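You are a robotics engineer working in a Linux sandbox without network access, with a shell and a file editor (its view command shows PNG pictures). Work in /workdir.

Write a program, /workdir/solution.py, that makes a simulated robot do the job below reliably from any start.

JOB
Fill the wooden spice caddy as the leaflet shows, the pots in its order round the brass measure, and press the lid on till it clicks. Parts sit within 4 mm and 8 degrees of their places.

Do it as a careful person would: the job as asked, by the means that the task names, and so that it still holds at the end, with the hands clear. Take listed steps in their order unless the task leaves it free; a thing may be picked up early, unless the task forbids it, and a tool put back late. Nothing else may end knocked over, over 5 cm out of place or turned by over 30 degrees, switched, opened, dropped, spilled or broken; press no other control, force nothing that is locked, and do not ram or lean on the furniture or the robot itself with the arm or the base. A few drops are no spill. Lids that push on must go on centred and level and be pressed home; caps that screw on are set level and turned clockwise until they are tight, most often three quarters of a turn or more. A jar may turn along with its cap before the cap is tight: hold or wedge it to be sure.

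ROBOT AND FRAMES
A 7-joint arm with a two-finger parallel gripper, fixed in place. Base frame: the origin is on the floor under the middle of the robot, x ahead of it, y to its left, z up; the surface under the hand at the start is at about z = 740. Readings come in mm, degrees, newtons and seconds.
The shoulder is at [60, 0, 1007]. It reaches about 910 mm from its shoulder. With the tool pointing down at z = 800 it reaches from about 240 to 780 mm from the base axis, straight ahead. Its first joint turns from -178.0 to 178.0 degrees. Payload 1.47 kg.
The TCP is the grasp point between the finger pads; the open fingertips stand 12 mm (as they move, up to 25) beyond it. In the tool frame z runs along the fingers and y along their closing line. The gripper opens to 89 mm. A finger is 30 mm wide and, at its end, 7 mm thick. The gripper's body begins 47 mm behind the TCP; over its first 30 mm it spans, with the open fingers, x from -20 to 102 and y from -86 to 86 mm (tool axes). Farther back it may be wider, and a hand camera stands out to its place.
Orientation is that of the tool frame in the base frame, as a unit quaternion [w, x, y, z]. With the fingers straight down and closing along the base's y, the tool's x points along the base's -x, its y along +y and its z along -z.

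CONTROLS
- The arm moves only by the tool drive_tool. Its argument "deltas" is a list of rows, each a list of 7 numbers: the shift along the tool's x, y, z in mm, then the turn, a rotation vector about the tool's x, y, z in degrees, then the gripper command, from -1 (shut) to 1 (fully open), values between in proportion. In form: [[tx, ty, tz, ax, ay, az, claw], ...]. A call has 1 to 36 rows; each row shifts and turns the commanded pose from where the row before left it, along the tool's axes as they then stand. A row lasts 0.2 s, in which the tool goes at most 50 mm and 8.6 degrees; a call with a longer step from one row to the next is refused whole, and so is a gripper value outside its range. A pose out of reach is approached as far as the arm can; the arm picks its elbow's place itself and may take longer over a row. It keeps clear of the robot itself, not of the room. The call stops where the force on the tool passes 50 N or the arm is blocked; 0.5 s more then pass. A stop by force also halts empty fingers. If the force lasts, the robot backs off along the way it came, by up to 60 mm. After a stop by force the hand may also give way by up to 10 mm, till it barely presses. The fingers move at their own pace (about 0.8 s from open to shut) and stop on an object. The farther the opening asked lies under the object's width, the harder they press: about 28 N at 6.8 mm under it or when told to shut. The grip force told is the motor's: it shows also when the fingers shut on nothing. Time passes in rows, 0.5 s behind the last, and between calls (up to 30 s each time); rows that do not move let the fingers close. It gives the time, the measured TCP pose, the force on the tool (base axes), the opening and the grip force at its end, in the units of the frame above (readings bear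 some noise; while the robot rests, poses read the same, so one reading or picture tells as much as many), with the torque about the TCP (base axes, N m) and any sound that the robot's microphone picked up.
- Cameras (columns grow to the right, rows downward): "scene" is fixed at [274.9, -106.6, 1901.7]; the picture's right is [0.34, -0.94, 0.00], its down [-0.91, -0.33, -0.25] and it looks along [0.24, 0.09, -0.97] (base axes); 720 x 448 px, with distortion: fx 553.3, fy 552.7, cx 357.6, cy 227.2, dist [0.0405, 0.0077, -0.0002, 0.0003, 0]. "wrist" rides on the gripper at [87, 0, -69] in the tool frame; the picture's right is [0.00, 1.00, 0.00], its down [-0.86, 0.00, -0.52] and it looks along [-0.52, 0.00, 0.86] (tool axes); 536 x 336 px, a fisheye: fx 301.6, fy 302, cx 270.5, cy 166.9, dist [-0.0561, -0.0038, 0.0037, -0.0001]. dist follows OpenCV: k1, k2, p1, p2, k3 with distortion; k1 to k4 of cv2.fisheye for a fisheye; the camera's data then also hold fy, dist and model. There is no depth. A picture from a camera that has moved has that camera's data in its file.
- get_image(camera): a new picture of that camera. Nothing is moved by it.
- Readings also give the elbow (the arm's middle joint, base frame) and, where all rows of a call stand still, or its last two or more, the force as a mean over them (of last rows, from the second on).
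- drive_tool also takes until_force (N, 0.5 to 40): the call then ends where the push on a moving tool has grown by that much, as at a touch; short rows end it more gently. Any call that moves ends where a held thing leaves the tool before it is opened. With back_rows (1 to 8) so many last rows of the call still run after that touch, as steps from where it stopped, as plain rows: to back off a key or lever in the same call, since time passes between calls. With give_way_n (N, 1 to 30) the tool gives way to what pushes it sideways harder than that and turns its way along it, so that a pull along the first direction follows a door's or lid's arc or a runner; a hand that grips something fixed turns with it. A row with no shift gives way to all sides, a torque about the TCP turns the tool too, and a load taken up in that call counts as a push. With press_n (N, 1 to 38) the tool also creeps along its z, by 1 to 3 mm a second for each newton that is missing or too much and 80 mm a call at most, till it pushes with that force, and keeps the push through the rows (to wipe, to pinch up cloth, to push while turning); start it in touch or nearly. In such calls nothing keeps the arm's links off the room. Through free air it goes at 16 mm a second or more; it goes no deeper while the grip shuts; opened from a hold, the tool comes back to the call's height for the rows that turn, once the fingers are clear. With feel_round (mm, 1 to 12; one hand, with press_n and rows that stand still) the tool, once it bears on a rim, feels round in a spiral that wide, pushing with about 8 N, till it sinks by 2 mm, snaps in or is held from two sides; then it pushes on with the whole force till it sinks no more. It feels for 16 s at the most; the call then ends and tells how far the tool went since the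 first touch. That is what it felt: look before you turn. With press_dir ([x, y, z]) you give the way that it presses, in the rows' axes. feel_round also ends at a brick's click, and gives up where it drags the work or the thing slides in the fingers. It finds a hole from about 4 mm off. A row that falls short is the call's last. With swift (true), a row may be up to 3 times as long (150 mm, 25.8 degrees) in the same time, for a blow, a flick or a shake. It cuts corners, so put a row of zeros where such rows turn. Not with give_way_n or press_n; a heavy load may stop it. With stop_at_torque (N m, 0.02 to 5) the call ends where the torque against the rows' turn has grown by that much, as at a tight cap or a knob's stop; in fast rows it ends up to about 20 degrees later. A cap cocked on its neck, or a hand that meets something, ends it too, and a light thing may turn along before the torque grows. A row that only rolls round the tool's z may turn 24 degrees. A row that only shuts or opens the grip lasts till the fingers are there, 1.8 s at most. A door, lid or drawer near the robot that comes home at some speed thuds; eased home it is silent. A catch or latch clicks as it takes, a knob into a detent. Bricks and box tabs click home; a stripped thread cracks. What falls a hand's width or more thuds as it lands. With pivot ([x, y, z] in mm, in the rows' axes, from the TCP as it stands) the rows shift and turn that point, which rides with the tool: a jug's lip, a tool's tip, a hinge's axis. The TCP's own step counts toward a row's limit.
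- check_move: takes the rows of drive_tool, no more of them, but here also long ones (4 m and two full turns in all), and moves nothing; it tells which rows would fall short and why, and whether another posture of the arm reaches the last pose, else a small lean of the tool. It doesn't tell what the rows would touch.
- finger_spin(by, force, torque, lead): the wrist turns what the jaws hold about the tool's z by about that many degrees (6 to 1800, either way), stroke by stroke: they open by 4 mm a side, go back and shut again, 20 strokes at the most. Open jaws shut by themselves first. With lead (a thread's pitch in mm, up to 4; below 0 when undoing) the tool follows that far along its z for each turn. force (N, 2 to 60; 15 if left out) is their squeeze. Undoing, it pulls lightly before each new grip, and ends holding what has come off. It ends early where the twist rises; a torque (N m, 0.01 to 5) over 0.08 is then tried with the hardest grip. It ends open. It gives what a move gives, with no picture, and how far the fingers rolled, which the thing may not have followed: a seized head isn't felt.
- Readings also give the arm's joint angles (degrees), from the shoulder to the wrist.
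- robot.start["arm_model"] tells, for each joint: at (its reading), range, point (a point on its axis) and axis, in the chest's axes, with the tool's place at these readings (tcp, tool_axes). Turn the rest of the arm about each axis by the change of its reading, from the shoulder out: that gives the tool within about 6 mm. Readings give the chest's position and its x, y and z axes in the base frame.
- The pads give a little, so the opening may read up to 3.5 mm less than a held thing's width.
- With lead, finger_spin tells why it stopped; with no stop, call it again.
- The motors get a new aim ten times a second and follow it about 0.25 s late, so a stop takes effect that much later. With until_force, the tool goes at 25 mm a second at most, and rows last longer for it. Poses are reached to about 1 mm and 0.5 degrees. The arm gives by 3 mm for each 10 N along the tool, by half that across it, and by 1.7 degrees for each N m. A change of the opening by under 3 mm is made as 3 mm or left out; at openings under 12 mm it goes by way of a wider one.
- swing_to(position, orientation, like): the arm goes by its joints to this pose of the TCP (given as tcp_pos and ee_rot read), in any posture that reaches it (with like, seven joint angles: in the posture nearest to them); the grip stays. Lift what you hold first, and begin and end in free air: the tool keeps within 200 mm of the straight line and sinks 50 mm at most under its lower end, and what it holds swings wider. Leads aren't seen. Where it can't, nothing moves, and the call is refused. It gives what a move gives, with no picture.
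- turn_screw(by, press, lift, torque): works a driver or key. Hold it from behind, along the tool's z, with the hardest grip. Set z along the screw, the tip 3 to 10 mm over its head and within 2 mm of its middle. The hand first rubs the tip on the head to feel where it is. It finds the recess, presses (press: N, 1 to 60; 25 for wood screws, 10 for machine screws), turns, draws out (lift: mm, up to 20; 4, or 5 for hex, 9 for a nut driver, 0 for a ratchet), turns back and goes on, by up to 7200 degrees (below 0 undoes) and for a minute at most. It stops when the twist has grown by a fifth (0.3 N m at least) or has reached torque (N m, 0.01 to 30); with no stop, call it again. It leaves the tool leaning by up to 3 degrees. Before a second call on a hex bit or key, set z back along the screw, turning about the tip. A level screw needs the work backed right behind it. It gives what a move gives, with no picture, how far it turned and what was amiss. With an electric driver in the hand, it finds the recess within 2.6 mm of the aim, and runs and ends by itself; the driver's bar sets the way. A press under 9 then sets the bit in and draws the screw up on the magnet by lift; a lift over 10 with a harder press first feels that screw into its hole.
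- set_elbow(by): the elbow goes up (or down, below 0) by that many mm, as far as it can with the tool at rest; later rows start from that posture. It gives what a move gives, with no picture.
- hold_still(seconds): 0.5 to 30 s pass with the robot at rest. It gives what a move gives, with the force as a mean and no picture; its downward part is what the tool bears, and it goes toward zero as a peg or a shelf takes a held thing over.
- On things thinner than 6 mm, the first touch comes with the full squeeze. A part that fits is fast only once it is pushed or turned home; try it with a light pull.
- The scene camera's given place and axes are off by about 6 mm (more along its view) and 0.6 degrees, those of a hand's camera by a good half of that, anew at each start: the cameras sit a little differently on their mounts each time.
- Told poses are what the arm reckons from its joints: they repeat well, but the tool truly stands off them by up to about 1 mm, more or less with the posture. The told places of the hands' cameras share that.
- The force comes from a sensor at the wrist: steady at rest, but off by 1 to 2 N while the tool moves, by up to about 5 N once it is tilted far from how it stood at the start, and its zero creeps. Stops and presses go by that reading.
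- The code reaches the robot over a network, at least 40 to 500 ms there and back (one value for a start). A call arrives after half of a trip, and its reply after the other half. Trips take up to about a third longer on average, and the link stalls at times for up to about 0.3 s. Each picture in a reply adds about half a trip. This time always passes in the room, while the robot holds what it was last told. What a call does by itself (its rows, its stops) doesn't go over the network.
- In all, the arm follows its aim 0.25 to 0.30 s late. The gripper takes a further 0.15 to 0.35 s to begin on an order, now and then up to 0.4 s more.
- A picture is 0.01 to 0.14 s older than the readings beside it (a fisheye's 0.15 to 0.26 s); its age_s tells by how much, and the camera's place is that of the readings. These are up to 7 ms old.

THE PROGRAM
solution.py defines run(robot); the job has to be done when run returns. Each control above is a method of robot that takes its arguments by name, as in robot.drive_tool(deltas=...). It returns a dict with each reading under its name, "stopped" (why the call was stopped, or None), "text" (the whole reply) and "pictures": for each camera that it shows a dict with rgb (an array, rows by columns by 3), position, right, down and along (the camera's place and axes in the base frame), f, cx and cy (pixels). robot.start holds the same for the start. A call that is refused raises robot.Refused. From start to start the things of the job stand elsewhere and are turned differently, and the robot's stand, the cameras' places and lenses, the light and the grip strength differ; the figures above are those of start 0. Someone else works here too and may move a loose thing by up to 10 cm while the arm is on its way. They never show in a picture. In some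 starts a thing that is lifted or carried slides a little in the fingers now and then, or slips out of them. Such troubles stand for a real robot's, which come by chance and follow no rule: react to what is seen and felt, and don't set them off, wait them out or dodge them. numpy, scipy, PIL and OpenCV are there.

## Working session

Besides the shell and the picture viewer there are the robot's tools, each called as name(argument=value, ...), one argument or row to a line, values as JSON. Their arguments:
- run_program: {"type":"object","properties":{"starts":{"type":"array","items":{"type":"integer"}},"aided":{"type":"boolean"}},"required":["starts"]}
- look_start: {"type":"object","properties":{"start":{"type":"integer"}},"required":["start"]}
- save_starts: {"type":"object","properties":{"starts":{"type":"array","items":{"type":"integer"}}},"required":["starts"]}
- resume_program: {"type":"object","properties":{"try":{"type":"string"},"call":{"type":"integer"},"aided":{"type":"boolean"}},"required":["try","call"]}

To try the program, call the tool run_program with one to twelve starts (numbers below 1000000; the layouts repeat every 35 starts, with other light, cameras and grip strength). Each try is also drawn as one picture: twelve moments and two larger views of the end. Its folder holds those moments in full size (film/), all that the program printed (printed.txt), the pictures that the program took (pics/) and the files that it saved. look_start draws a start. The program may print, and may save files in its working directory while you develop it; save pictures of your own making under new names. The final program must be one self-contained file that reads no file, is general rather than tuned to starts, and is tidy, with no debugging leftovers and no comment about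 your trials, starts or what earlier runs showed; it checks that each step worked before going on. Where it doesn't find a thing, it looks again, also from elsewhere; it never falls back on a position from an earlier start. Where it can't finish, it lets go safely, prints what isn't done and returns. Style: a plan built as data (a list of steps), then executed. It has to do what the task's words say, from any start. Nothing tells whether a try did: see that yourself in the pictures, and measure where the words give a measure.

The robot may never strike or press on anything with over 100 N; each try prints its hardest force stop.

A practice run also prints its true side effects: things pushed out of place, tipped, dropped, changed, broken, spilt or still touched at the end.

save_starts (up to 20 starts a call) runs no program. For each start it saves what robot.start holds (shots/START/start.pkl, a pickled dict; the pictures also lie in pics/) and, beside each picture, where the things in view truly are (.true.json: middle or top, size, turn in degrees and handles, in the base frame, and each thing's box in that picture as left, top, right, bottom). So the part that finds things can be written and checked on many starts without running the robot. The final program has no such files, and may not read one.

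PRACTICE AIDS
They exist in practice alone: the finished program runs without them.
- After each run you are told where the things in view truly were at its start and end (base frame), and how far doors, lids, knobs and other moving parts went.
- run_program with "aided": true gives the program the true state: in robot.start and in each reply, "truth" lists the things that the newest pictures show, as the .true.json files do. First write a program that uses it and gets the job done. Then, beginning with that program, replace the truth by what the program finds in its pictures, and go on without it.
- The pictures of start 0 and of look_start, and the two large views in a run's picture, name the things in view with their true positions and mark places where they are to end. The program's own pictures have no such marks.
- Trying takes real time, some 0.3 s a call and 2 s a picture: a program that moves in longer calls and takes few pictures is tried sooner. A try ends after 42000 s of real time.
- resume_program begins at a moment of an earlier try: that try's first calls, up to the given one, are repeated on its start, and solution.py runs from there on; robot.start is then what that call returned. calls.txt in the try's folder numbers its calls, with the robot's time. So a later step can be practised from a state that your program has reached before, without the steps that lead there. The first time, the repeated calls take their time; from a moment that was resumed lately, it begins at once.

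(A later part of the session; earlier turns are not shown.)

```bash
cd /workdir; ls -la . src dev; cat src/a_head.py
```

```text
.:
total 44
drwxr-xr-x  9 agent agent 4096 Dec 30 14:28 .
drwxr-xr-x 22 root  root  4096 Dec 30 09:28 ..
drwxr-xr-x  2 agent agent 4096 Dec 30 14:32 dev
drwxr-xr-x  2 agent agent 4096 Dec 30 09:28 pics
drwxr-xr-x 18 agent agent 4096 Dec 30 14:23 runs
drwxr-xr-x 42 agent agent 4096 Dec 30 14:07 shots
-rw-r--r--  1 agent agent 4021 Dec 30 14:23 solution.py
drwxr-xr-x  2 agent agent 4096 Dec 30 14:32 src
drwxr-xr-x  3 agent agent 4096 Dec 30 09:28 start0
drwxr-xr-x  2 agent agent 4096 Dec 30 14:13 viz

dev:
total 128
drwxr-xr-x 2 agent agent  4096 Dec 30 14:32 .
drwxr-xr-x 9 agent agent  4096 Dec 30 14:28 ..
-rw-r--r-- 1 agent agent 40016 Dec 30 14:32 _sol.py
-rw-r--r-- 1 agent agent  2860 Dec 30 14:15 base.py
-rw-r--r-- 1 agent agent   289 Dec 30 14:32 build.py
-rw-r--r-- 1 agent agent  1170 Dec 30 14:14 geo.py
-rw-r--r-- 1 agent agent  1071 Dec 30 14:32 hook.py
-rw-r--r-- 1 agent agent   409 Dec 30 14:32 lib.py
-rw-r--r-- 1 agent agent   442 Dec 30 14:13 m2.py
-rw-r--r-- 1 agent agent   634 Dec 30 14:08 mont.py
-rw-r--r-- 1 agent agent   176 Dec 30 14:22 off30.npy
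-rw-r--r-- 1 agent agent   657 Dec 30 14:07 summ.py
-rw-r--r-- 1 agent agent  1844 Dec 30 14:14 t1.py
-rw-r--r-- 1 agent agent  1161 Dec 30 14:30 t10.py
-rw-r--r-- 1 agent agent  1411 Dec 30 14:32 t11.py
-rw-r--r-- 1 agent agent   519 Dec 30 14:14 t2.py
-rw-r--r-- 1 agent agent   743 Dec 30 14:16 t3.py
-rw-r--r-- 1 agent agent  2217 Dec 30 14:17 t4.py
-rw-r--r-- 1 agent agent  2067 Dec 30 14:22 t5.py
-rw-r--r-- 1 agent agent   284 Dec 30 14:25 t6.py
-rw-r--r-- 1 agent agent  2051 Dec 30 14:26 t7.py
-rw-r--r-- 1 agent agent   682 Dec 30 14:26 t8.py
-rw-r--r-- 1 agent agent  1313 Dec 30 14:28 t9.py

src:
total 52
drwxr-xr-x 2 agent agent  4096 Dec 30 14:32 .
drwxr-xr-x 9 agent agent  4096 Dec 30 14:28 ..
-rw-r--r-- 1 agent agent  3844 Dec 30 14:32 a_head.py
-rw-r--r-- 1 agent agent 16162 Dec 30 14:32 b_see.py
-rw-r--r-- 1 agent agent  6734 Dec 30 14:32 c_arm.py
-rw-r--r-- 1 agent agent 13276 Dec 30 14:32 d_job.py
"""Fill the wooden spice caddy as its leaflet shows and press the lid on.

Lengths are in mm, angles in degrees, forces in newtons, places in the base frame.
Everything is found with the wrist camera, whose mounting is calibrated on the caddy.
"""
from dataclasses import dataclass, replace
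from functools import lru_cache
from itertools import product

import cv2
import numpy as np
from scipy.optimize import least_squares, linear_sum_assignment
from scipy.spatial.transform import Rotation

# ---------------------------------------------------------------- the job

# The leaflet's view from above, anticlockwise from the front.
RING = ["yellow", "red", "white", "green", "black", "beige", "brown"]

# ---------------------------------------------------------------- the things

TABLE = 740.0
CADDY_RADIUS, CADDY_HEIGHT, HOLE_DEPTH = 109.0, 34.0, 14.0
RING_RADIUS, POT_HOLE, MEASURE_HOLE = 71.7, 24.1, 17.1
LID_RADIUS, LID_WALL = 108.5, 45.0
LEAFLET_WIDTH, LEAFLET_DEPTH, LEAFLET_HEIGHT, LEAFLET_LEAN = 420.0, 193.0, 265.0, 27.0


@dataclass(frozen=True)
class Shape:
    """A round part, and the rounded rim by which it is located in pictures."""
    grip_radius: float
    radius: float
    height: float
    rim_radius: float
    rim_depth: float
    rim_half_width: float
    rim_sides: tuple = (-1, 1)


POT = Shape(23.0, 23.0, 42.0, 21.6, 1.4, 1.4)
MEASURE = Shape(16.0, 16.0, 40.0, 15.2, 0.7, 0.7)
LID = Shape(15.0, LID_RADIUS, 74.0, 106.0, 31.0, 2.0, (1,))
SHAPES = {"measure": MEASURE, "lid": LID, **{name: POT for name in RING}}

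# Colours are (lightness, red - green, green - blue) in logarithms, less those of the table.
SPICES = {
    "yellow": (-0.17, 0.12, 0.89),
    "red": (-0.49, 0.66, -0.04),
    "white": (0.44, -0.13, -0.21),
    "green": (-0.31, -0.32, 0.36),
    "black": (-0.79, -0.05, -0.23),
    "beige": (0.07, -0.02, 0.08),
    "brown": (-0.52, 0.13, 0.03),
}

# ---------------------------------------------------------------- the robot

SHOULDER = np.array([60.0, 0.0, 1007.0])
ARM_LENGTH, WRIST_OFFSET, HAND_LENGTH = 648.7, 76.0, 246.8
FULL_OPENING = 89.0
CAMERA_PLACE = np.array([87.0, 0.0, -69.0])
CAMERA_LEAN = 31.1
UP = np.array([0.0, 0.0, 1.0])


def turn(axis, degrees):
    return Rotation.from_euler(axis, degrees, degrees=True).as_matrix()


def spin(vector):
    return Rotation.from_rotvec(np.radians(vector)).as_matrix()


def heading(degrees):
    angle = np.radians(degrees)
    return np.stack([np.cos(angle), np.sin(angle), np.zeros_like(angle)], -1)


def bearing(place):
    """The direction in which a place lies from the shoulder."""
    return np.degrees(np.arctan2(place[1] - SHOULDER[1], place[0] - SHOULDER[0]))


def at_height(place, z):
    return np.array([place[0], place[1], z], float)


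def apart(a, b):
    return float(np.hypot(a[0] - b[0], a[1] - b[1]))


def fingertip(opening):
    """How far beyond the TCP the fingers end; their linkage swings forward as they shut."""
    return np.sqrt(55.0 ** 2 - (opening / 2 - 9.0) ** 2) - 30.0


def hand_boxes(opening):
    """The hand as boxes (x, y and z spans) in the tool frame; the first eight are the fingers."""
    pad, tip = opening / 2, fingertip(opening)
    finger = [((-15, 15), (pad, pad + 7), (tip - 12, tip)),
              ((-15, 15), (pad, pad + 14), (tip - 38, tip - 12)),
              ((-15, 15), (pad - 2, pad + 22), (-47, tip - 36)),
              ((-8, 8), (pad, 52 + 0.38 * opening), (-95, -42))]
    mirrored = [(x, (-y[1], -y[0]), z) for x, y, z in finger]
    return finger + mirrored + [((-22, 22), (-52, 52), (-90, -47)),
                                ((-37, 37), (-52, 52), (-150, -90)),
                                ((-56, -25), (-18, 18), (-135, -85)),
                                ((78, 112), (-18, 18), (-105, -58)),
                                ((-50, 50), (-50, 50), (-290, -150))]
```

```bash
cd /workdir; cat src/b_see.py
```

```text
# ---------------------------------------------------------------- pictures

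class Camera:
    """What is known of the wrist camera: the table's colour in it and its mounting error."""

    def __init__(self):
        self.table = None
        self.mount = np.zeros(6)


class View:
    """One wrist picture, in colours relative to the table, with the fingers masked out."""

    def __init__(self, picture, camera, opening):
        self.lens, self.camera = picture, camera
        left, _, right = np.linalg.svd(np.array([picture[k] for k in ("right", "down", "along")]).T)
        self.axes, self.place = left @ right, np.array(picture["position"], float)
        self.tool_axes = self.axes @ (turn("y", -CAMERA_LEAN) @ turn("z", 90)).T
        self.tcp = self.place - self.tool_axes @ CAMERA_PLACE
        self.free = np.zeros(picture["rgb"].shape[:2], np.uint8)
        self.free[3:-3, 3:-3] = 1
        margin = 1.0 if camera.mount.any() else 5.0
        for box in hand_boxes(opening)[:8]:
            corners = np.array(list(product(*[(low - margin, high + margin) for low, high in box])))
            self.hide(self.tcp + corners @ self.tool_axes.T)
        self.colour = self.relative_colours(picture["rgb"])

    def relative_colours(self, rgb):
        red, green, blue = cv2.split(np.log(rgb.astype(np.float32) + 8))
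        colour = np.dstack([(red + green + blue) / 3, red - green, green - blue])
        if self.camera.table is None:
            self.camera.table = np.median(colour[self.free > 0][:, 1:], axis=0)
        colour[..., 1:] -= self.camera.table
        table = np.exp(-((colour[..., 1:] / 0.05) ** 2).sum(-1)) * self.free + 1e-3
        level = cv2.GaussianBlur(table * colour[..., 0], (0, 0), 30) / cv2.GaussianBlur(table, (0, 0), 30)
        colour[..., 0] -= level
        return colour

    def hide(self, points):
        cv2.fillConvexPoly(self.free, cv2.convexHull(self.pixels(points).round().astype(np.int32)), 0)

    def pixels(self, points, mount=None):
        mount = self.camera.mount if mount is None else mount
        local = ((points - self.place) @ self.axes - mount[:3]) @ spin(mount[3:])
        across = np.hypot(local[..., 0], local[..., 1]) + 1e-9
        angle = np.minimum(np.arctan2(across, local[..., 2]), 1.4)
        scale = angle * np.polyval([*self.lens["dist"][::-1], 1.0], angle ** 2) / across
        focus, middle = (self.lens["f"], self.lens["fy"]), (self.lens["cx"], self.lens["cy"])
        return local[..., :2] * scale[..., None] * focus + middle

    def sample(self, pixels):
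        """The colours at a two-dimensional array of pixels, and which of them can be seen."""
        pixels = pixels.astype(np.float32)
        return (cv2.remap(self.colour, pixels, None, cv2.INTER_CUBIC, borderMode=cv2.BORDER_REPLICATE),
                cv2.remap(self.free, pixels, None, cv2.INTER_NEAREST) > 0)

    def colours(self, points):
        return self.sample(self.pixels(points))


class Grid:
    """A level patch of the room on which pictures are laid out flat."""

    def __init__(self, middle, half_x, half_y, step):
        self.step = step
        self.points = np.stack(np.meshgrid(middle[0] + np.arange(-half_x, half_x + step, step),
                                           middle[1] + np.arange(-half_y, half_y + step, step),
                                           [0.0], indexing="ij"), -1)[:, :, 0]

    def cell(self, place):
        return tuple(np.round((place[:2] - self.points[0, 0, :2]) / self.step).astype(int))

    def beyond(self, place, radius):
        return np.linalg.norm(self.points[..., :2] - place[:2], axis=-1) > radius

    def flat(self, view, z):
        return view.colours(self.points + z * UP)

    def band(self, inner, outer):
        """A ring-shaped kernel that sums to one, and the direction of each of its cells."""
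        cells = int(outer / self.step) + 1
        x, y = np.mgrid[-cells:cells + 1, -cells:cells + 1] * self.step
        radius = np.hypot(x, y)
        kernel = np.clip(np.minimum(radius - inner, outer - radius) / self.step + 0.5, 0, 1)
        return kernel / kernel.sum(), np.arctan2(y, x)

    def mean(self, values, inner, outer):
        return convolve(values, self.band(inner, outer)[0])

    def roundness(self, views, z, inner, outer):
        """From 0 to 1: how well edges run round each cell between two radii, in all views."""
        kernel, angle = self.band(inner, outer)
        total, weight = 0.0, 0.25
        for view in views:
            colour, seen = self.flat(view, z)
            colour = cv2.GaussianBlur(colour * np.float32([1, 2, 2]), (0, 0), 0.8)
            dx, dy = np.gradient(colour, self.step, axis=(0, 1))
            xx, yy, xy = (dx * dx).sum(-1), (dy * dy).sum(-1), (dx * dy).sum(-1)
            scale = seen / (xx + yy + 0.03 ** 2)
            total = (total + convolve((xx - yy) * scale, kernel * np.cos(2 * angle))
                     + convolve(2 * xy * scale, kernel * np.sin(2 * angle)))
            weight = weight + convolve(seen, kernel)
        return total / weight

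    def share(self, views, z, test):
        """From 0 to 1: in how many of the views that see a cell its colour passes a test."""
        flats = [self.flat(view, z) for view in views]
        return sum(test(colour) * seen for colour, seen in flats) / (sum(seen for _, seen in flats) + 0.01)

    def peaks(self, score, least, spacing, most):
        score, found = score.copy(), []
        while len(found) < most and score.max() > least:
            place = self.points[np.unravel_index(score.argmax(), score.shape)]
            found.append((place, float(score.max())))
            score[~self.beyond(place, spacing)] = -np.inf
        return found


def convolve(values, kernel):
    return cv2.filter2D(values.astype(np.float32), -1, kernel.astype(np.float32),
                        borderType=cv2.BORDER_CONSTANT)


def is_table(colour):
    return (abs(colour[..., 1]) < 0.06) & (abs(colour[..., 2]) < 0.11) & (abs(colour[..., 0]) < 0.4)


def is_walnut(colour):
    redness = colour[..., 1] - 0.6 * colour[..., 2]
    return (redness > 0.09) & (redness < 0.5) & (colour[..., 0] < 0.1)


def is_brass(colour):
    return (colour[..., 2] > 0.3) & (colour[..., 1] > -0.08) & (colour[..., 1] < 0.7 * colour[..., 2])


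def is_paper(colour):
    return (colour[..., 2] < -0.1) & (colour[..., 1] < -0.04) & (colour[..., 0] > -0.25)


# ---------------------------------------------------------------- fitting circles to edges

def circle(middle, radius, axes=np.eye(3), count=72):
    """Points on a circle and their outward directions, stacked."""
    outward = heading(np.arange(count) * 360.0 / count) @ axes.T
    return np.stack([middle + radius * outward, outward], 1)


def rim(view, shape, top, axes=np.eye(3)):
    """The outline of a part's rounded rim as one view sees it."""
    line = circle(top - shape.rim_depth * axes[:, 2], shape.rim_radius, axes, 120 if shape is LID else 72)
    points, outward = line[:, 0], line[:, 1]
    across = np.cross(np.cross(axes[:, 2], outward), view.place - points)
    across /= np.linalg.norm(across, axis=1, keepdims=True)
    return np.concatenate([np.stack([points + side * shape.rim_half_width * across, across], 1)
                           for side in shape.rim_sides])


def find_edges(view, outline, reach, mount):
    """The strongest colour step across each point of an outline: pixel, normal, trust."""
    points, outward = outline[:, 0], outline[:, 1]
    here = view.pixels(points, mount)
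    along = view.pixels(points + 0.1 * np.cross(UP, outward), mount) - here
    normal = along[:, ::-1] * [1, -1] / np.linalg.norm(along, axis=1, keepdims=True)
    scale = abs(((view.pixels(points + outward, mount) - here) * normal).sum(1))
    span = np.maximum(reach * scale, 1.2)
    steps = np.arange(-span.max() - 2.5, span.max() + 2.5, 0.25)
    colour, seen = view.sample(here[:, None] + steps[:, None] * normal[:, None])
    slope = np.gradient(cv2.GaussianBlur(colour, (15, 1), 2.8), 0.25, axis=1)
    strength = np.linalg.norm(slope * [1, 2, 2], axis=-1)
    inside = abs(steps) <= span[:, None]
    peak = (strength >= np.roll(strength, 1, 1)) & (strength >= np.roll(strength, -1, 1)) & inside
    best = (strength * peak).argmax(1)
    visible = (seen | ~inside).all(1)
    found = visible & ((strength * peak).max(1) > 0.03)
    return here + steps[best][:, None] * normal, normal, found, visible


def fit_edges(views, model, guess, spread, reaches):
    """Adjust numbers till model(numbers, index) = (outline, mount) lies on each view's edges.

    Returns the numbers and the share of the visible outline that lies on an edge.
    """
    numbers = np.array(guess, float)
    for reach in reaches:
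        edges = []
        for index, view in enumerate(views):
            outline, mount = model(numbers, index)
            edges.append(find_edges(view, outline, reach, mount))

        def misses(trial):
            gaps = []
            for index, (view, (pixel, normal, found, _)) in enumerate(zip(views, edges)):
                outline, mount = model(trial, index)
                gaps.append(((pixel - view.pixels(outline[:, 0], mount)) * normal).sum(1)[found])
            return np.concatenate(gaps)

        def cost(trial):
            gaps = misses(trial) / max(0.4, 0.3 * reach)
            return np.r_[0.7 * np.sign(gaps) * np.sqrt(np.log1p(gaps ** 2)), (trial - guess) / spread]

        numbers = least_squares(cost, numbers, x_scale="jac", max_nfev=12).x
    visible = sum(edge[3].sum() for edge in edges)
    return numbers, (abs(misses(numbers)) < 0.8).sum() / (visible + 10.0)


# ---------------------------------------------------------------- finding the things

@dataclass(frozen=True)
class Caddy:
    """The middle of the caddy's top face and the direction of its first hole."""
    top: np.ndarray
    angle: float

    def hole(self, name):
        if name not in RING:
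            return self.top
        return self.top + RING_RADIUS * heading(self.angle + RING.index(name) * 360.0 / len(RING))

    def outline(self, holes=("measure", *RING)):
        return np.concatenate([circle(self.hole(name), POT_HOLE if name in RING else MEASURE_HOLE, count=48)
                               for name in holes])


def find_caddy(views, grid):
    """The caddy, roughly, with its first hole toward the robot; None if it isn't seen."""
    z = TABLE + CADDY_HEIGHT
    wood = grid.share(views, z, is_walnut)
    holes = grid.roundness(views, z, POT_HOLE - 2.5, POT_HOLE + 2.5)
    disc = np.clip(grid.mean(wood, 0, 95) - 0.5 * grid.mean(wood, 125, 140), 0, 0.6) / 0.6
    best = (0.0, None)
    for angle in 180.0 + np.arange(-25.0, 26.0, 2.0):
        shifts = np.round(RING_RADIUS * heading(angle + np.arange(7) * 360 / 7) / grid.step).astype(int)
        score = disc * np.mean([np.roll(holes, -shift[:2], (0, 1)) for shift in shifts], axis=0)
        for place, value in grid.peaks(score, max(best[0], 0.12), 1, 1):
            best = (value, Caddy(place + z * UP, angle))
    return best[1]


def calibrate(views, caddy):
    """Fit the caddy and the camera's mounting error together to views from several sides."""
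    def model(numbers, index):
        wobble = numbers[10 + 6 * index:16 + 6 * index]
        return Caddy(numbers[:3], numbers[3]).outline(), numbers[4:10] + wobble

    guess = np.r_[caddy.top, caddy.angle, np.zeros(6 + 6 * len(views))]
    spread = np.r_[20, 20, 0.7, 10, [3] * 3, [0.3] * 3, ([0.3] * 3 + [0.06] * 3) * len(views)]
    numbers, support = fit_edges(views, model, guess, spread, (9, 5, 2.5, 1.5))
    return Caddy(numbers[:3], numbers[3]), numbers[4:10], support


def find_leaflets(views, grid):
    """For each leaflet on the table, the middle of its foot and the way it leans back."""
    paper = grid.share(views, TABLE, is_paper)
    table = grid.share(views, TABLE, is_table)
    cells = int((LEAFLET_WIDTH / 2 + 40) / grid.step)
    x, y = np.mgrid[-cells:cells + 1, -cells:cells + 1] * grid.step
    angles, scores = np.arange(-20.0, 21.0, 2.0), []
    for angle in angles:
        back, side = np.tensordot(turn("z", -angle)[:2, :2], [x, y], 1)
        within = abs(side) < LEAFLET_WIDTH / 2
        foot, before = within & (back > 0) & (back < 10), within & (back < 0) & (back > -10)
        beside = ~within & (abs(side) < LEAFLET_WIDTH / 2 + 30) & (back > 0) & (back < 10)
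        step = foot / foot.sum() - before / before.sum()
        scores.append(convolve(paper, step - 0.5 * beside / beside.sum()) - 0.2 * convolve(table, step))
    best = angles[np.argmax(scores, axis=0)]
    return [(place + TABLE * UP, float(best[grid.cell(place)]))
            for place, _ in grid.peaks(np.max(scores, axis=0), 0.5, LEAFLET_WIDTH, 3)]


def spice_misfit(view, top):
    """How unlike each spice the top of a pot looks (0 to 9), or None where it can't be told."""
    disc = np.array([circle(top, radius, count=24)[:, 0] for radius in (2, 4, 8, 12, 16)])
    colour, seen = view.colours(disc)
    rim, _ = view.colours(circle(top, 21.5)[None, :, 0])
    glare = (colour[..., 0] > 0.25) & (np.median(rim[0, :, 0]) > 0.2)
    usable = seen & ~glare
    if seen.mean() < 0.7 or usable.mean() < 0.3:
        return None
    gaps = (((colour[..., None, :] - list(SPICES.values())) / [0.2, 0.09, 0.14]) ** 2).sum(-1)
    return np.minimum(gaps[usable], 9).mean(0)


def find_pots(views, grid, clear, names):
    """The tops of those of the named pots that are seen in the clear part of a grid."""
    z = TABLE + POT.height
    score = grid.roundness(views, z, 18.5, 24.0) - np.maximum(grid.roundness(views, z, 3.0, 9.0), 0)
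    tops, costs = [], []
    for place, value in grid.peaks(score * clear, 0.25, 40, 25):
        misfits = [m for m in (spice_misfit(view, place + z * UP) for view in views) if m is not None]
        if misfits:
            tops.append(place + z * UP)
            costs.append(np.median(misfits, axis=0) + 6 * max(0.0, 0.6 - value))
    if not tops:
        return {}
    costs = np.minimum(np.array(costs)[:, [list(SPICES).index(name) for name in names]], 5.0)
    return {names[j]: tops[i] for i, j in zip(*linear_sum_assignment(costs)) if costs[i, j] < 5.0}


def find_measure(views, grid, clear):
    z = TABLE + MEASURE.height
    brass = grid.share(views, z, is_brass)
    dark = grid.share(views, z, lambda colour: colour[..., 0] < -0.4)
    blob = grid.mean(np.maximum(brass, 0.6 * dark), 0, 14) - grid.mean(brass, 18, 21)
    score = blob * np.minimum(grid.mean(brass, 0, 19), 0.3) / 0.3 * grid.roundness(views, z, 13.5, 17.0)
    return next((place + z * UP for place, _ in grid.peaks(score * clear, 0.08, 1, 1)), None)


def find_lid(views, grid, clear):
    z = TABLE + LID_WALL
    wood = grid.share(views, z, is_walnut)
    score = (grid.mean(wood, 98, 107) - 0.5 * grid.mean(wood, 35, 65)) * grid.roundness(views, z, 95, 110)
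    return next((place + (TABLE + LID.height) * UP for place, _ in grid.peaks(score * clear, 0.12, 1, 1)), None)


def fit_standing(view, shape, top):
    """Refine the place of an upright part on its rim; also tells how well the rim fits."""
    def model(numbers, _):
        return rim(view, shape, numbers), None

    reaches = (8, 4, 2, 1.2) if shape is LID else (2.5, 1.3, 0.9)
    return fit_edges([view], model, top, np.array([5, 5, 0.3]), reaches)


def fit_held(view, shape, top, lean):
    """Refine the place of a held part and its lean about the fingers' closing line."""
    def model(numbers, _):
        return rim(view, shape, numbers[:3], spin(numbers[3] * view.tool_axes[:, 1])), None

    reaches = (8, 4, 2, 1.2) if shape is LID else (2.5, 1.3, 0.9)
    numbers, support = fit_edges([view], model, np.r_[top, lean], np.array([3, 3, 3, 5]), reaches)
    return numbers[:3], numbers[3], support


def fit_caddy(view, caddy, holes):
    """Refine the caddy's place on the rims of some empty holes."""
    def model(numbers, _):
        return Caddy(numbers[:3], numbers[3]).outline(holes), None

    guess = np.r_[caddy.top, caddy.angle]
    numbers, support = fit_edges([view], model, guess, np.array([2, 2, 0.3, 0.5]), (3, 1.5))
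    return Caddy(numbers[:3], numbers[3]), support
```

```bash
cd /workdir; cat src/c_arm.py; cat src/d_job.py
```

```text
# ---------------------------------------------------------------- poses and room for the hand

@dataclass(frozen=True)
class Pose:
    """A TCP place; yaw is the direction of the camera's side, and tilt swings the fingers toward it."""
    place: np.ndarray
    yaw: float
    tilt: float = 0.0

    @property
    def axes(self):
        return turn("z", self.yaw) @ turn("y", -self.tilt) @ np.diag([1.0, -1.0, -1.0])

    def shifted(self, shift):
        return replace(self, place=self.place + shift)

    def at_height(self, z):
        return replace(self, place=at_height(self.place, z))

    def toward(self, other, share):
        return Pose(*(a + (b - a) * share for a, b in
                      zip((self.place, self.yaw, self.tilt), (other.place, other.yaw, other.tilt))))

    @property
    def slack(self):
        """How much of the arm's length is to spare in this pose."""
        fingers = self.axes[:, 2]
        arm = self.place - HAND_LENGTH * fingers - SHOULDER
        along = arm @ fingers
        return ARM_LENGTH - np.hypot(along, np.linalg.norm(arm - along * fingers) - WRIST_OFFSET)


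def viewpoint(target, distance, yaw, tilt):
    """The pose from which the camera has a target in the middle of its picture."""
    axes = Pose(target, yaw, tilt).axes
    return Pose(target - axes @ (CAMERA_PLACE + distance * turn("y", -CAMERA_LEAN)[:, 2]), yaw, tilt)


@lru_cache
def hand_points(opening):
    points = []
    for index, box in enumerate(hand_boxes(opening)):
        step = 6 if index < 8 else 15
        points += product(*[np.linspace(low, high, int((high - low) / step) + 2) for low, high in box])
    return np.array(points)


def clearance(points, posts, leaflets):
    """The least gap between some points and the table, upright cylinders and leaflets."""
    gaps = [points[:, 2] - TABLE]
    for top, radius in posts:
        beside, above = np.hypot(*(points[:, :2] - top[:2]).T) - radius, points[:, 2] - top[2]
        gaps.append(np.where((beside > 0) & (above > 0), np.hypot(beside, above), np.maximum(beside, above)))
    for foot, angle in leaflets:
        back, side, up = ((points - foot) @ turn("z", angle)).T
        before = up * np.sin(np.radians(LEAFLET_LEAN)) - back * np.cos(np.radians(LEAFLET_LEAN))
        outside = [before, abs(side) - LEAFLET_WIDTH / 2, up - LEAFLET_HEIGHT, back - LEAFLET_DEPTH]
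        gaps.append(np.max(outside, axis=0) - 5.0)
    return float(np.min(gaps))


# ---------------------------------------------------------------- the arm

class Setback(Exception):
    """A step did not work as planned; it may be tried again."""


class Arm:
    """Moves the tool between poses and keeps track of the pose that it was last told."""

    def __init__(self, robot):
        self.robot, self.state = robot, robot.start
        self.opening, self.sounds = FULL_OPENING, []
        self.pose = Pose(self.place, 0.0)

    @property
    def place(self):
        return np.array(self.state["tcp_pos"], float)

    @property
    def axes(self):
        return Rotation.from_quat(np.roll(self.state["ee_rot"], -1)).as_matrix()

    @property
    def width(self):
        return self.state["gripper_width"]

    def drive(self, steps, **options):
        claw = 2 * self.opening / FULL_OPENING - 1
        rows = [[*map(float, step), claw] for step in steps]
        self.state = self.robot.drive_tool(deltas=rows, **options)
        return self.state["stopped"]

    def swing(self, pose):
        """Go to a pose in free air by the joints, ending with the elbow up."""
        quaternion = np.roll(Rotation.from_matrix(pose.axes).as_quat(), 1)
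        like = [bearing(pose.place), 20, 0, 90, 0, 70, bearing(pose.place) - pose.yaw]
        self.state = self.robot.swing_to(position=pose.place.tolist(), orientation=quaternion.tolist(),
                                         like=[float(angle) for angle in like])
        self.pose = pose

    def steps(self, goal, speed):
        """Rows that ease from the told pose to a goal, at up to `speed` mm a row."""
        start = self.pose
        swing = np.hypot(goal.yaw - start.yaw, goal.tilt - start.tilt)
        count = int(1.5 * max(np.linalg.norm(goal.place - start.place) / speed, swing / 8.4)) + 1
        shares = np.linspace(0, 1, count + 1)
        path = [start.toward(goal, share) for share in shares ** 2 * (3 - 2 * shares)]
        return [np.r_[(b.place - a.place) @ a.axes,
                      Rotation.from_matrix(a.axes.T @ b.axes).as_rotvec(degrees=True)]
                for a, b in zip(path, path[1:])]

    def correct(self):
        """Take out a gap between the told and the measured pose; tells if there was none."""
        shift = (self.pose.place - self.place) @ self.axes
        twist = Rotation.from_matrix(self.axes.T @ self.pose.axes).as_rotvec(degrees=True)
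        if np.linalg.norm(shift) < 2.0 and np.linalg.norm(twist) < 0.8:
            return True
        count = int(max(np.linalg.norm(shift) / 15, np.linalg.norm(twist) / 4)) + 1
        self.drive([np.r_[shift, twist] / count] * count + [np.zeros(6)], until_force=15)
        return False

    def move(self, goal, speed=48):
        """Go to a pose through free air."""
        steps = self.steps(goal, speed) + [np.zeros(6)]
        for first in range(0, len(steps), 36):
            stopped = self.drive(steps[first:first + 36])
            if stopped:
                self.adopt()
                raise Setback(f"a move was stopped ({stopped})")
        self.pose = goal
        if not any(self.correct() for _ in range(3)):
            self.adopt()
            raise Setback("a pose was not reached")

    def adopt(self):
        """Take the measured pose as the told one."""
        yaw = np.degrees(np.arctan2(self.axes[0, 1], -self.axes[1, 1]))
        yaw = bearing(self.place) + (yaw - bearing(self.place) + 180) % 360 - 180
        tilt = np.degrees(np.arctan2(self.axes[:, 2] @ heading(yaw), -self.axes[2, 2]))
        self.pose = Pose(self.place, yaw, tilt)

    def lower(self, depth, force):
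        """Go straight down till a touch; tells whether there was one."""
        count = min(int(depth / 3) + 1, 36)
        step = np.r_[-depth / count * UP @ self.pose.axes, 0, 0, 0]
        stopped = self.drive([step] * count, until_force=force)
        self.pose = self.pose.at_height(self.place[2] if stopped else self.pose.place[2] - depth)
        return bool(stopped)

    def press(self, force, rows, **options):
        """Push straight down with a force."""
        down = (-UP @ self.pose.axes).tolist()
        return self.drive([np.zeros(6)] * rows, press_n=force, press_dir=down, **options)

    def grip(self, opening):
        self.opening = opening
        self.drive([np.zeros(6)])


# ---------------------------------------------------------------- doing the job

SURVEY_AREA = Grid((620.0, -100.0), 400, 750, 2.0)
CARRY_HEIGHT = TABLE + CADDY_HEIGHT - HOLE_DEPTH + POT.height + 12
LOOK_RISE = 70.0
PAD_BITE = 9.0


@dataclass(frozen=True)
class Grasp:
    """How a part is taken: the tool's tilt, how far under its top, and the yaws at both ends."""
    tilt: float
    drop: float
    pick_yaw: float
    place_yaw: float

    def pose(self, shape, top, yaw):
        fingers = Pose(top, yaw, self.tilt).axes[:, 2]
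        reach = fingertip(2 * shape.grip_radius) - PAD_BITE
        return Pose(top - self.drop * UP - reach * fingers, yaw, self.tilt)


class Job:
    def __init__(self, robot):
        self.robot, self.arm, self.camera = robot, Arm(robot), Camera()
        self.caddy, self.leaflets, self.bare = None, [], None
        self.loose = {}
        self.seated = []
        self.held = None

    # ------------------------------------------------------------ looking

    def look(self, pose=None):
        if pose is not None:
            self.arm.move(pose)
        picture = self.robot.get_image(camera="wrist")["pictures"]["wrist"]
        return View(picture, self.camera, self.arm.width)

    def overhead(self, x, y, z=1200.0):
        """A pose with the camera looking straight down from a place."""
        spot = np.array([x, y, TABLE])
        return viewpoint(spot, z - TABLE, bearing(spot) / 2, CAMERA_LEAN)

    def survey(self):
        """Find the caddy, calibrate the camera on it, and find everything else."""
        self.arm.swing(self.overhead(620, 0, 1260))
        views = [self.look()]
        rough = find_caddy(views, SURVEY_AREA)
        for x, y in ((500, -300), (500, 300), (420, 0)):
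            if rough is None:
                views.append(self.look(self.overhead(x, y)))
                rough = find_caddy(views, SURVEY_AREA)
        if rough is None:
            raise Setback("the caddy was not found")
        side = rough.top[1]
        views += [self.look(self.overhead(x, side + y)) for x, y in ((680, 290), (480, 190), (540, -170))]
        ahead = bearing(rough.top)
        near = [self.look(viewpoint(rough.top, distance, ahead + yaw, tilt))
                for distance, yaw, tilt in ((330, 0, 25), (180, -80, 0), (190, 0, 15), (220, 80, 0))]
        caddy, mount, support = calibrate(near + views[-2:], rough)
        LOG('calib', caddy, mount, support)
        if support < 0.6:
            raise Setback("the caddy's holes could not be measured")
        self.caddy, self.camera.mount = caddy, mount
        views = [View(view.lens, self.camera, FULL_OPENING) for view in views]
        self.leaflets = find_leaflets(views, SURVEY_AREA)
        self.bare = SURVEY_AREA.share(views, TABLE, is_table)
        self.loose = self.find_loose(views, SURVEY_AREA)
        LOG('loose', self.loose, self.leaflets)

    def find_loose(self, views, grid):
        clear = grid.beyond(self.caddy.top, CADDY_RADIUS + 10)
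        found = {"lid": find_lid(views, grid, grid.beyond(self.caddy.top, 1.8 * CADDY_RADIUS))}
        if found["lid"] is not None:
            clear &= grid.beyond(found["lid"], LID_RADIUS + 10)
        found.update(find_pots(views, grid, clear, RING))
        for name in set(RING) & set(found):
            clear &= grid.beyond(found[name], 30)
        found["measure"] = find_measure(views, grid, clear)
        return {name: top for name, top in found.items() if top is not None and name not in self.seated}

    def spot(self, view, name, around, half):
        """The exact top of a loose part if a view shows it near a place, else None."""
        shape = SHAPES[name]
        half += shape.radius + 10
        top = self.find_loose([view], Grid(around, half, half, 2.0 if shape is LID else 1.0)).get(name)
        if top is None:
            LOG('spot', name, None)
            return None
        fine, support = fit_standing(view, shape, top)
        LOG('spot', name, top, fine, support)
        return fine if support > 0.5 else None

    # ------------------------------------------------------------ planning

    def seat_top(self, name):
        if name == "lid":
            return self.caddy.top + (LID.height - LID_OVERLAP) * UP
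        return self.caddy.hole(name) + (SHAPES[name].height - HOLE_DEPTH) * UP

    def posts(self, without=()):
        """The things on the table as upright cylinders: (middle of the top, radius)."""
        tops = {**self.loose, **{name: self.seat_top(name) for name in self.seated}}
        posts = [(top, SHAPES[name].grip_radius) for name, top in tops.items() if name not in without]
        if "lid" in tops:
            posts.append((tops["lid"] - (LID.height - LID_WALL) * UP, LID_RADIUS))
        return posts + [(self.caddy.top, CADDY_RADIUS)]

    def best_yaw(self, grasp, shape, top, play, posts):
        """The cheapest yaw, with its cost, in which the hand reaches a part's top and has room."""
        best = (np.inf, None)
        for offset in np.arange(-130.0, 131.0, 10.0):
            pose = grasp.pose(shape, top, bearing(top) + offset)
            slack = min(pose.slack, pose.shifted(LOOK_RISE * UP).slack)
            if slack > 3:
                points = pose.place + hand_points(2 * (shape.grip_radius + play)) @ pose.axes.T
                room = clearance(points, posts, self.leaflets)
                if room > 1.5:
                    cost = abs(offset) / 30 + 3 * max(0, 8 - room) + max(0, 16 - slack)
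                    best = min(best, (cost, pose.yaw), key=lambda option: option[0])
        return best

    def plan_grasp(self, name, goal, most_tilt, without=()):
        shape, posts = SHAPES[name], self.posts((name, *without))
        best = (np.inf, None)
        for tilt, drop in product(range(0, most_tilt + 1, 5), (9.0, 4.0)):
            cost = tilt / 2 + (9.0 - drop)
            if cost < best[0]:
                grasp = Grasp(float(tilt), drop, 0.0, 0.0)
                pick_cost, pick_yaw = self.best_yaw(grasp, shape, self.loose[name], 8, posts)
                if cost + pick_cost < best[0]:
                    place_cost, place_yaw = self.best_yaw(grasp, shape, goal, 3, posts)
                    if cost + pick_cost + place_cost < best[0]:
                        best = (cost + pick_cost + place_cost, Grasp(float(tilt), drop, pick_yaw, place_yaw))
        return best[1]

    def free_spot(self, name, near):
        """The top of a part if it stood on bare table within easy reach, not far from a place."""
        shape, grid = SHAPES[name], SURVEY_AREA
        bare = self.bare.copy()
        bare[~grid.beyond(near, shape.radius + 40)] = 1
        reach = np.linalg.norm(grid.points[..., :2] - SHOULDER[:2], axis=-1)
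        free = (grid.mean(bare, 0, shape.radius + 25) > 0.85) & (reach > 330) & (reach < 660)
        gap = np.full(reach.shape, 60.0)
        for top, radius in self.posts((name,)):
            if name != "lid" or apart(top, near) > 1:
                gap = np.minimum(gap, np.linalg.norm(grid.points[..., :2] - top[:2], axis=-1) - radius - shape.radius)
        score = np.where(free & (gap > 12), 8 * gap - np.linalg.norm(grid.points[..., :2] - near[:2], axis=-1), -1e4)
        for place, _ in grid.peaks(score, -1e3, 1, 1):
            return at_height(place, TABLE + shape.height)
        raise Setback(f"there is no free spot for the {name}")

    # ------------------------------------------------------------ handling

    def travel(self, pose):
        """Bring the empty hand to a pose by way of a safe height."""
        arm = self.arm
        height = max(arm.pose.place[2], pose.place[2], TABLE + 140)
        if arm.pose.place[2] < height - 30:
            arm.move(arm.pose.at_height(min(height, TABLE + 140)))
        if arm.opening < FULL_OPENING:
            arm.grip(FULL_OPENING)
        if abs(arm.state["joint angles"][0] - bearing(arm.place)) > 40:
            ready = Pose(at_height(SHOULDER + 520 * heading(bearing(pose.place)), 1020), bearing(pose.place), 10.0)
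            arm.move(ready)
            arm.swing(ready)
        arm.move(pose)

    def pick(self, name, grasp):
        shape, arm = SHAPES[name], self.arm
        self.travel(grasp.pose(shape, self.loose[name], grasp.pick_yaw).shifted(LOOK_RISE * UP))
        top = self.spot(self.look(), name, self.loose[name], 110)
        if top is None:
            raise Setback(f"the {name} is not where it was seen")
        moved, self.loose[name] = apart(top, self.loose[name]), top
        if moved > 8:
            raise Setback(f"the {name} has been moved")
        pose = grasp.pose(shape, top, grasp.pick_yaw)
        arm.opening = 2 * (shape.grip_radius + 8)
        arm.move(pose.shifted(45 * UP))
        if arm.lower(45, 6):
            arm.move(pose.shifted(LOOK_RISE * UP))
            raise Setback(f"the fingers met something on the way to the {name}")
        arm.grip(0.0)
        if abs(arm.width - 2 * shape.grip_radius + 0.5) > 3:
            arm.grip(2 * (shape.grip_radius + 8))
            raise Setback(f"the fingers missed the {name}")
        view = self.look()
        fine, support = fit_standing(view, shape, top)
        LOG('gripped', name, top, fine, support, fit_held(view, shape, top, 0.0))
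        self.held = (fine - view.tcp) @ view.tool_axes
        del self.loose[name]

    def carry(self, name, grasp, goal, bottom):
        shape, arm = SHAPES[name], self.arm
        hover = grasp.pose(shape, at_height(goal, bottom + shape.height), grasp.place_yaw)
        arm.move(arm.pose.at_height(hover.place[2]), 20)
        arm.move(hover, 35)

    def release(self, name):
        arm = self.arm
        arm.grip(2 * (SHAPES[name].grip_radius + 3))
        self.held = None
        arm.move(arm.pose.shifted(LOOK_RISE * UP), 20)
        arm.grip(FULL_OPENING)

    def shift(self, name):
        """Stand a part on a free spot within easy reach."""
        goal = self.free_spot(name, self.loose[name])
        grasp = self.plan_grasp(name, goal, 60)
        LOG('shift', name, goal, grasp)
        if grasp is None:
            raise Setback(f"the {name} can't be reached")
        self.pick(name, grasp)
        self.carry(name, grasp, goal, TABLE + 57)
        self.arm.move(self.arm.pose.shifted(-40 * UP), 20)
        self.arm.lower(25, 4)
        self.release(name)
        self.loose[name] = goal

    def seat(self, name):
        shape, arm = SHAPES[name], self.arm
        grasp = self.plan_grasp(name, self.seat_top(name), 20)
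        if grasp is None:
            self.shift(name)
            grasp = self.plan_grasp(name, self.seat_top(name), 30)
        LOG('grasp', name, grasp)
        self.pick(name, grasp)
        self.carry(name, grasp, self.seat_top(name), CARRY_HEIGHT)
        view = self.look()
        expected = view.tcp + view.tool_axes @ self.held
        top, lean, support = fit_held(view, shape, expected, 0.0)
        LOG('held', name, top - expected, lean, support)
        if name != "lid":
            for other in (name, *self.seated):
                middle = expected if other == name else self.seat_top(other)
                view.hide(np.concatenate([circle(middle - d * UP, SHAPES[other].radius + 1)[:, 0]
                                          for d in (0, shape.height if other == name else 28)]))
            caddy, support = fit_caddy(view, self.caddy, [n for n in ("measure", *RING) if n not in self.seated])
            LOG('hover', caddy.hole(name) - self.caddy.hole(name), caddy.angle - self.caddy.angle, support)
            self.caddy = caddy
        goal = self.seat_top(name)
        seated = Pose(view.tcp + goal - expected, arm.pose.yaw, arm.pose.tilt)
        depth = HOLE_DEPTH if name != "lid" else LID_OVERLAP
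        arm.move(seated.shifted((depth + 6) * UP), 15)
        touched = arm.lower(depth + 10, 4)
        LOG('insert', name, touched, arm.place - seated.place)
        if arm.place[2] - seated.place[2] > 4:
            arm.press(10, 3, feel_round=4)
            LOG('felt', arm.place - seated.place, arm.state['text'][:50], arm.state['stopped'])
        self.release(name)
        self.seated.append(name)
        LOG('after', fit_held(self.look(), shape, goal, 0.0), goal)

    def press_lid(self):
        arm = self.arm
        top = self.seat_top("lid")
        arm.grip(0.0)
        arm.move(Pose(top + (fingertip(0) + 20) * UP, arm.pose.yaw))
        arm.lower(35, 4)
        LOG('touch', arm.place - top - fingertip(0) * UP)
        for force in (10, 20, 30, 38):
            arm.press(force, 8)
            LOG('press', force, arm.place - top - fingertip(0) * UP, arm.state['text'])
        arm.move(arm.pose.shifted(60 * UP))
        arm.grip(FULL_OPENING)
        self.look()


LID_OVERLAP = 8.0
PLAN = [("survey",), ("seat", "measure"), *[("seat", n) for n in ("beige", "black", "green", "white", "brown", "red", "yellow")],
        ("seat", "lid"), ("press_lid",)]


def run(robot):
    job = Job(robot)
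    for action, *arguments in PLAN:
        for attempt in range(3):
            try:
                getattr(job, action)(*arguments)
                break
            except Setback as setback:
                print(action, arguments, setback)
                if job.held is not None:
                    return
        else:
            return
```

```bash
cd /workdir; for f in dev/build.py dev/hook.py dev/lib.py dev/m2.py dev/t9.py dev/t11.py; do echo "=== $f"; cat $f; done; ls runs | head -50
```

```text
=== dev/build.py
import sys,glob,re
src=''.join(open(f).read() for f in sorted(glob.glob('/workdir/src/*.py')))
if 'dev' in sys.argv: src+=open('/workdir/dev/hook.py').read()
else: src=''.join(l for l in src.splitlines(True) if not l.strip().startswith('LOG('))
open('/workdir/solution.py','w').write(src)
=== dev/hook.py


import pickle as _pickle, traceback as _tb
np.set_printoptions(suppress=True, precision=2, linewidth=250)
_calls = []
def LOG(*a):
    print('#%d' % len(_calls), *[round(float(x), 2) if isinstance(x, (float, np.floating)) else x for x in a])
class _Proxy:
    def __init__(s, r): s._r = r; s.start = r.start; s.Refused = r.Refused
    def __getattr__(s, n):
        def f(**k):
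            try: r = getattr(s._r, n)(**k)
            except s._r.Refused as e:
                _calls.append((n, k, {'refused': str(e)})); print('REFUSED', n, e); raise
            _calls.append((n, k, r))
            if r.get('stopped') and 'changed by as much' not in r['stopped']: print('#%d STOP' % len(_calls), r['stopped'])
            for key in r:
                if 'sound' in key or 'hear' in key: print('#%d SOUND' % len(_calls), key, r[key])
            return r
        return f
_run = run
def run(robot):
    try: _run(_Proxy(robot))
    except Exception: _tb.print_exc(file=__import__('sys').stdout)
    finally: _pickle.dump((robot.start, _calls), open('calls.pkl', 'wb'))
=== dev/lib.py
import sys,glob,pickle,time,os
import numpy as np
np.set_printoptions(suppress=True,precision=2,linewidth=200)
sys.path.insert(0,'/workdir/dev')
src=''.join(open(f).read() for f in sorted(glob.glob('/workdir/src/*.py')))
open('/workdir/dev/_sol.py','w').write(src)
from _sol import *
import _sol
from mont import mont
def short(n): return n.split()[0] if 'pot' in n else n.split()[-1]
_sol.LOG=lambda *a:None
=== dev/m2.py
import sys,cv2,numpy as np
sys.path.insert(0,'dev')
from mont import mont
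out=sys.argv[1];cols=int(sys.argv[2]);sc=float(sys.argv[3]);ims=[]
for f in sys.argv[4:]:
    i=cv2.imread(f); i=cv2.resize(i,None,fx=abs(sc),fy=abs(sc),interpolation=cv2.INTER_CUBIC if abs(sc)>=1 else cv2.INTER_AREA)
    if sc<0: i=i[::-1,::-1].copy()
    cv2.putText(i,f.split('/')[-1][:-4],(5,18),0,0.55,(0,255,255),1);ims.append(i)
cv2.imwrite(out,mont(ims,cols))
=== dev/t9.py
from lib import *
for d in sorted(glob.glob('runs/007_*')):
    t0=time.time()
    log=pickle.load(open(d+'/explore.pkl','rb')); T={short(t['name']):t for l in log for t in l['truth'] if 'docker' not in t['name']}
    for l in log:
        for t in l['truth']:
            if t['name']=='spice caddy leaflet': T['leaflet']=t
    cam=Camera(); V=lambda tag:[View(l['pictures']['wrist'],cam,89) for l in log if l['tag']==tag and 'wrist' in l['pictures']]
    sv=V('survey'); cal=V('cal'); g=Grid((620,-100),400,750,2.0)
    c=find_caddy(sv[:1],g); 
    if c is None: print('no caddy in first'); c=find_caddy(sv,g)
    e0=c.top[:2]-T['caddy']['centre'][:2]
    c,m,sup=calibrate(cal+sv[2:],c); cam.mount=m
    print(d[-7:],'rough',e0,'fine',c.top-np.r_[T['caddy']['centre'][:2],774],'ang',round((c.angle-T['caddy']['yaw']+90+25.7)%(360/7)-25.7,2),'mount',m,round(sup,2))
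    sv=V('survey')
    lf=find_leaflet(sv,g); clear=np.linalg.norm(g.points[...,:2]-c.top[:2],axis=-1)>120
    P=find_pots(sv,g,clear,RING); P['measure']=find_measure(sv,g,clear); P['lid']=find_lid(sv,g,clear)
    print('    leaf',None if lf is None else (lf[0][:2]+[96.5,0]-T['leaflet']['centre'][:2],lf[1]-T['leaflet']['yaw']-90),{n:(None if P.get(n) is None else round(apart(P[n],T[n]['centre']),1)) for n in SHAPES},round(time.time()-t0,1))
=== dev/t11.py
from lib import *
import json
LF={}
for d in glob.glob('runs/007_*'):
    for l in pickle.load(open(d+'/explore.pkl','rb')):
        for t in l['truth']:
            if t['name']=='spice caddy leaflet': LF[int(d.split('start')[1])]=t
class R: start={'tcp_pos':[0,0,0]}
for s in range(35):
    T={}
    for c in('scene','wrist'):
        for t in json.load(open(f'shots/{s}/pics/000_{c}.true.json'))['things']: T[short(t['name'])]=t
    j=Job(R); t0=time.time()
    j.caddy=Caddy(np.r_[T['caddy']['centre'][:2],774.],180+(T['caddy']['yaw']+90+25.7)%(360/7)-25.7)
    j.loose={n:np.r_[T[n]['centre'][:2],T[n]['foot_top_z'][1]] for n in SHAPES}
    j.leaflets=[(np.array([LF[s]['centre'][0]-96.5,LF[s]['centre'][1],740]),LF[s]['yaw']+90)] if s in LF else [(np.array([max(787,j.caddy.top[0]+129),j.caddy.top[1]-20,740]),0)]
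    j.bare=np.ones(SURVEY_AREA.points.shape[:2]); o=[]
    for n in('measure','beige','black','green','white','brown','red','yellow','lid'):
        g=j.plan_grasp(n,j.seat_top(n),20); txt=''
        if g is None:
            goal=j.free_spot(n,j.loose[n]); g=j.plan_grasp(n,goal,60); txt=f'[{g and (int(g.tilt),int(g.drop),round(g.pick_yaw-bearing(j.loose[n])))}]'; j.loose[n]=goal; g=j.plan_grasp(n,j.seat_top(n),30)
        if txt or not g or g.tilt>0: o.append(n+txt+(f'{int(g.tilt)}' if g else 'NONE'))
        del j.loose[n]; j.seated.append(n)
    print(s,*o,round(time.time()-t0,1))
002_start1
004_start0
005_start30
006_start30
007_start1
007_start10
007_start11
007_start15
007_start16
007_start19
007_start21
007_start25
007_start3
007_start31
007_start7
007_start9
```

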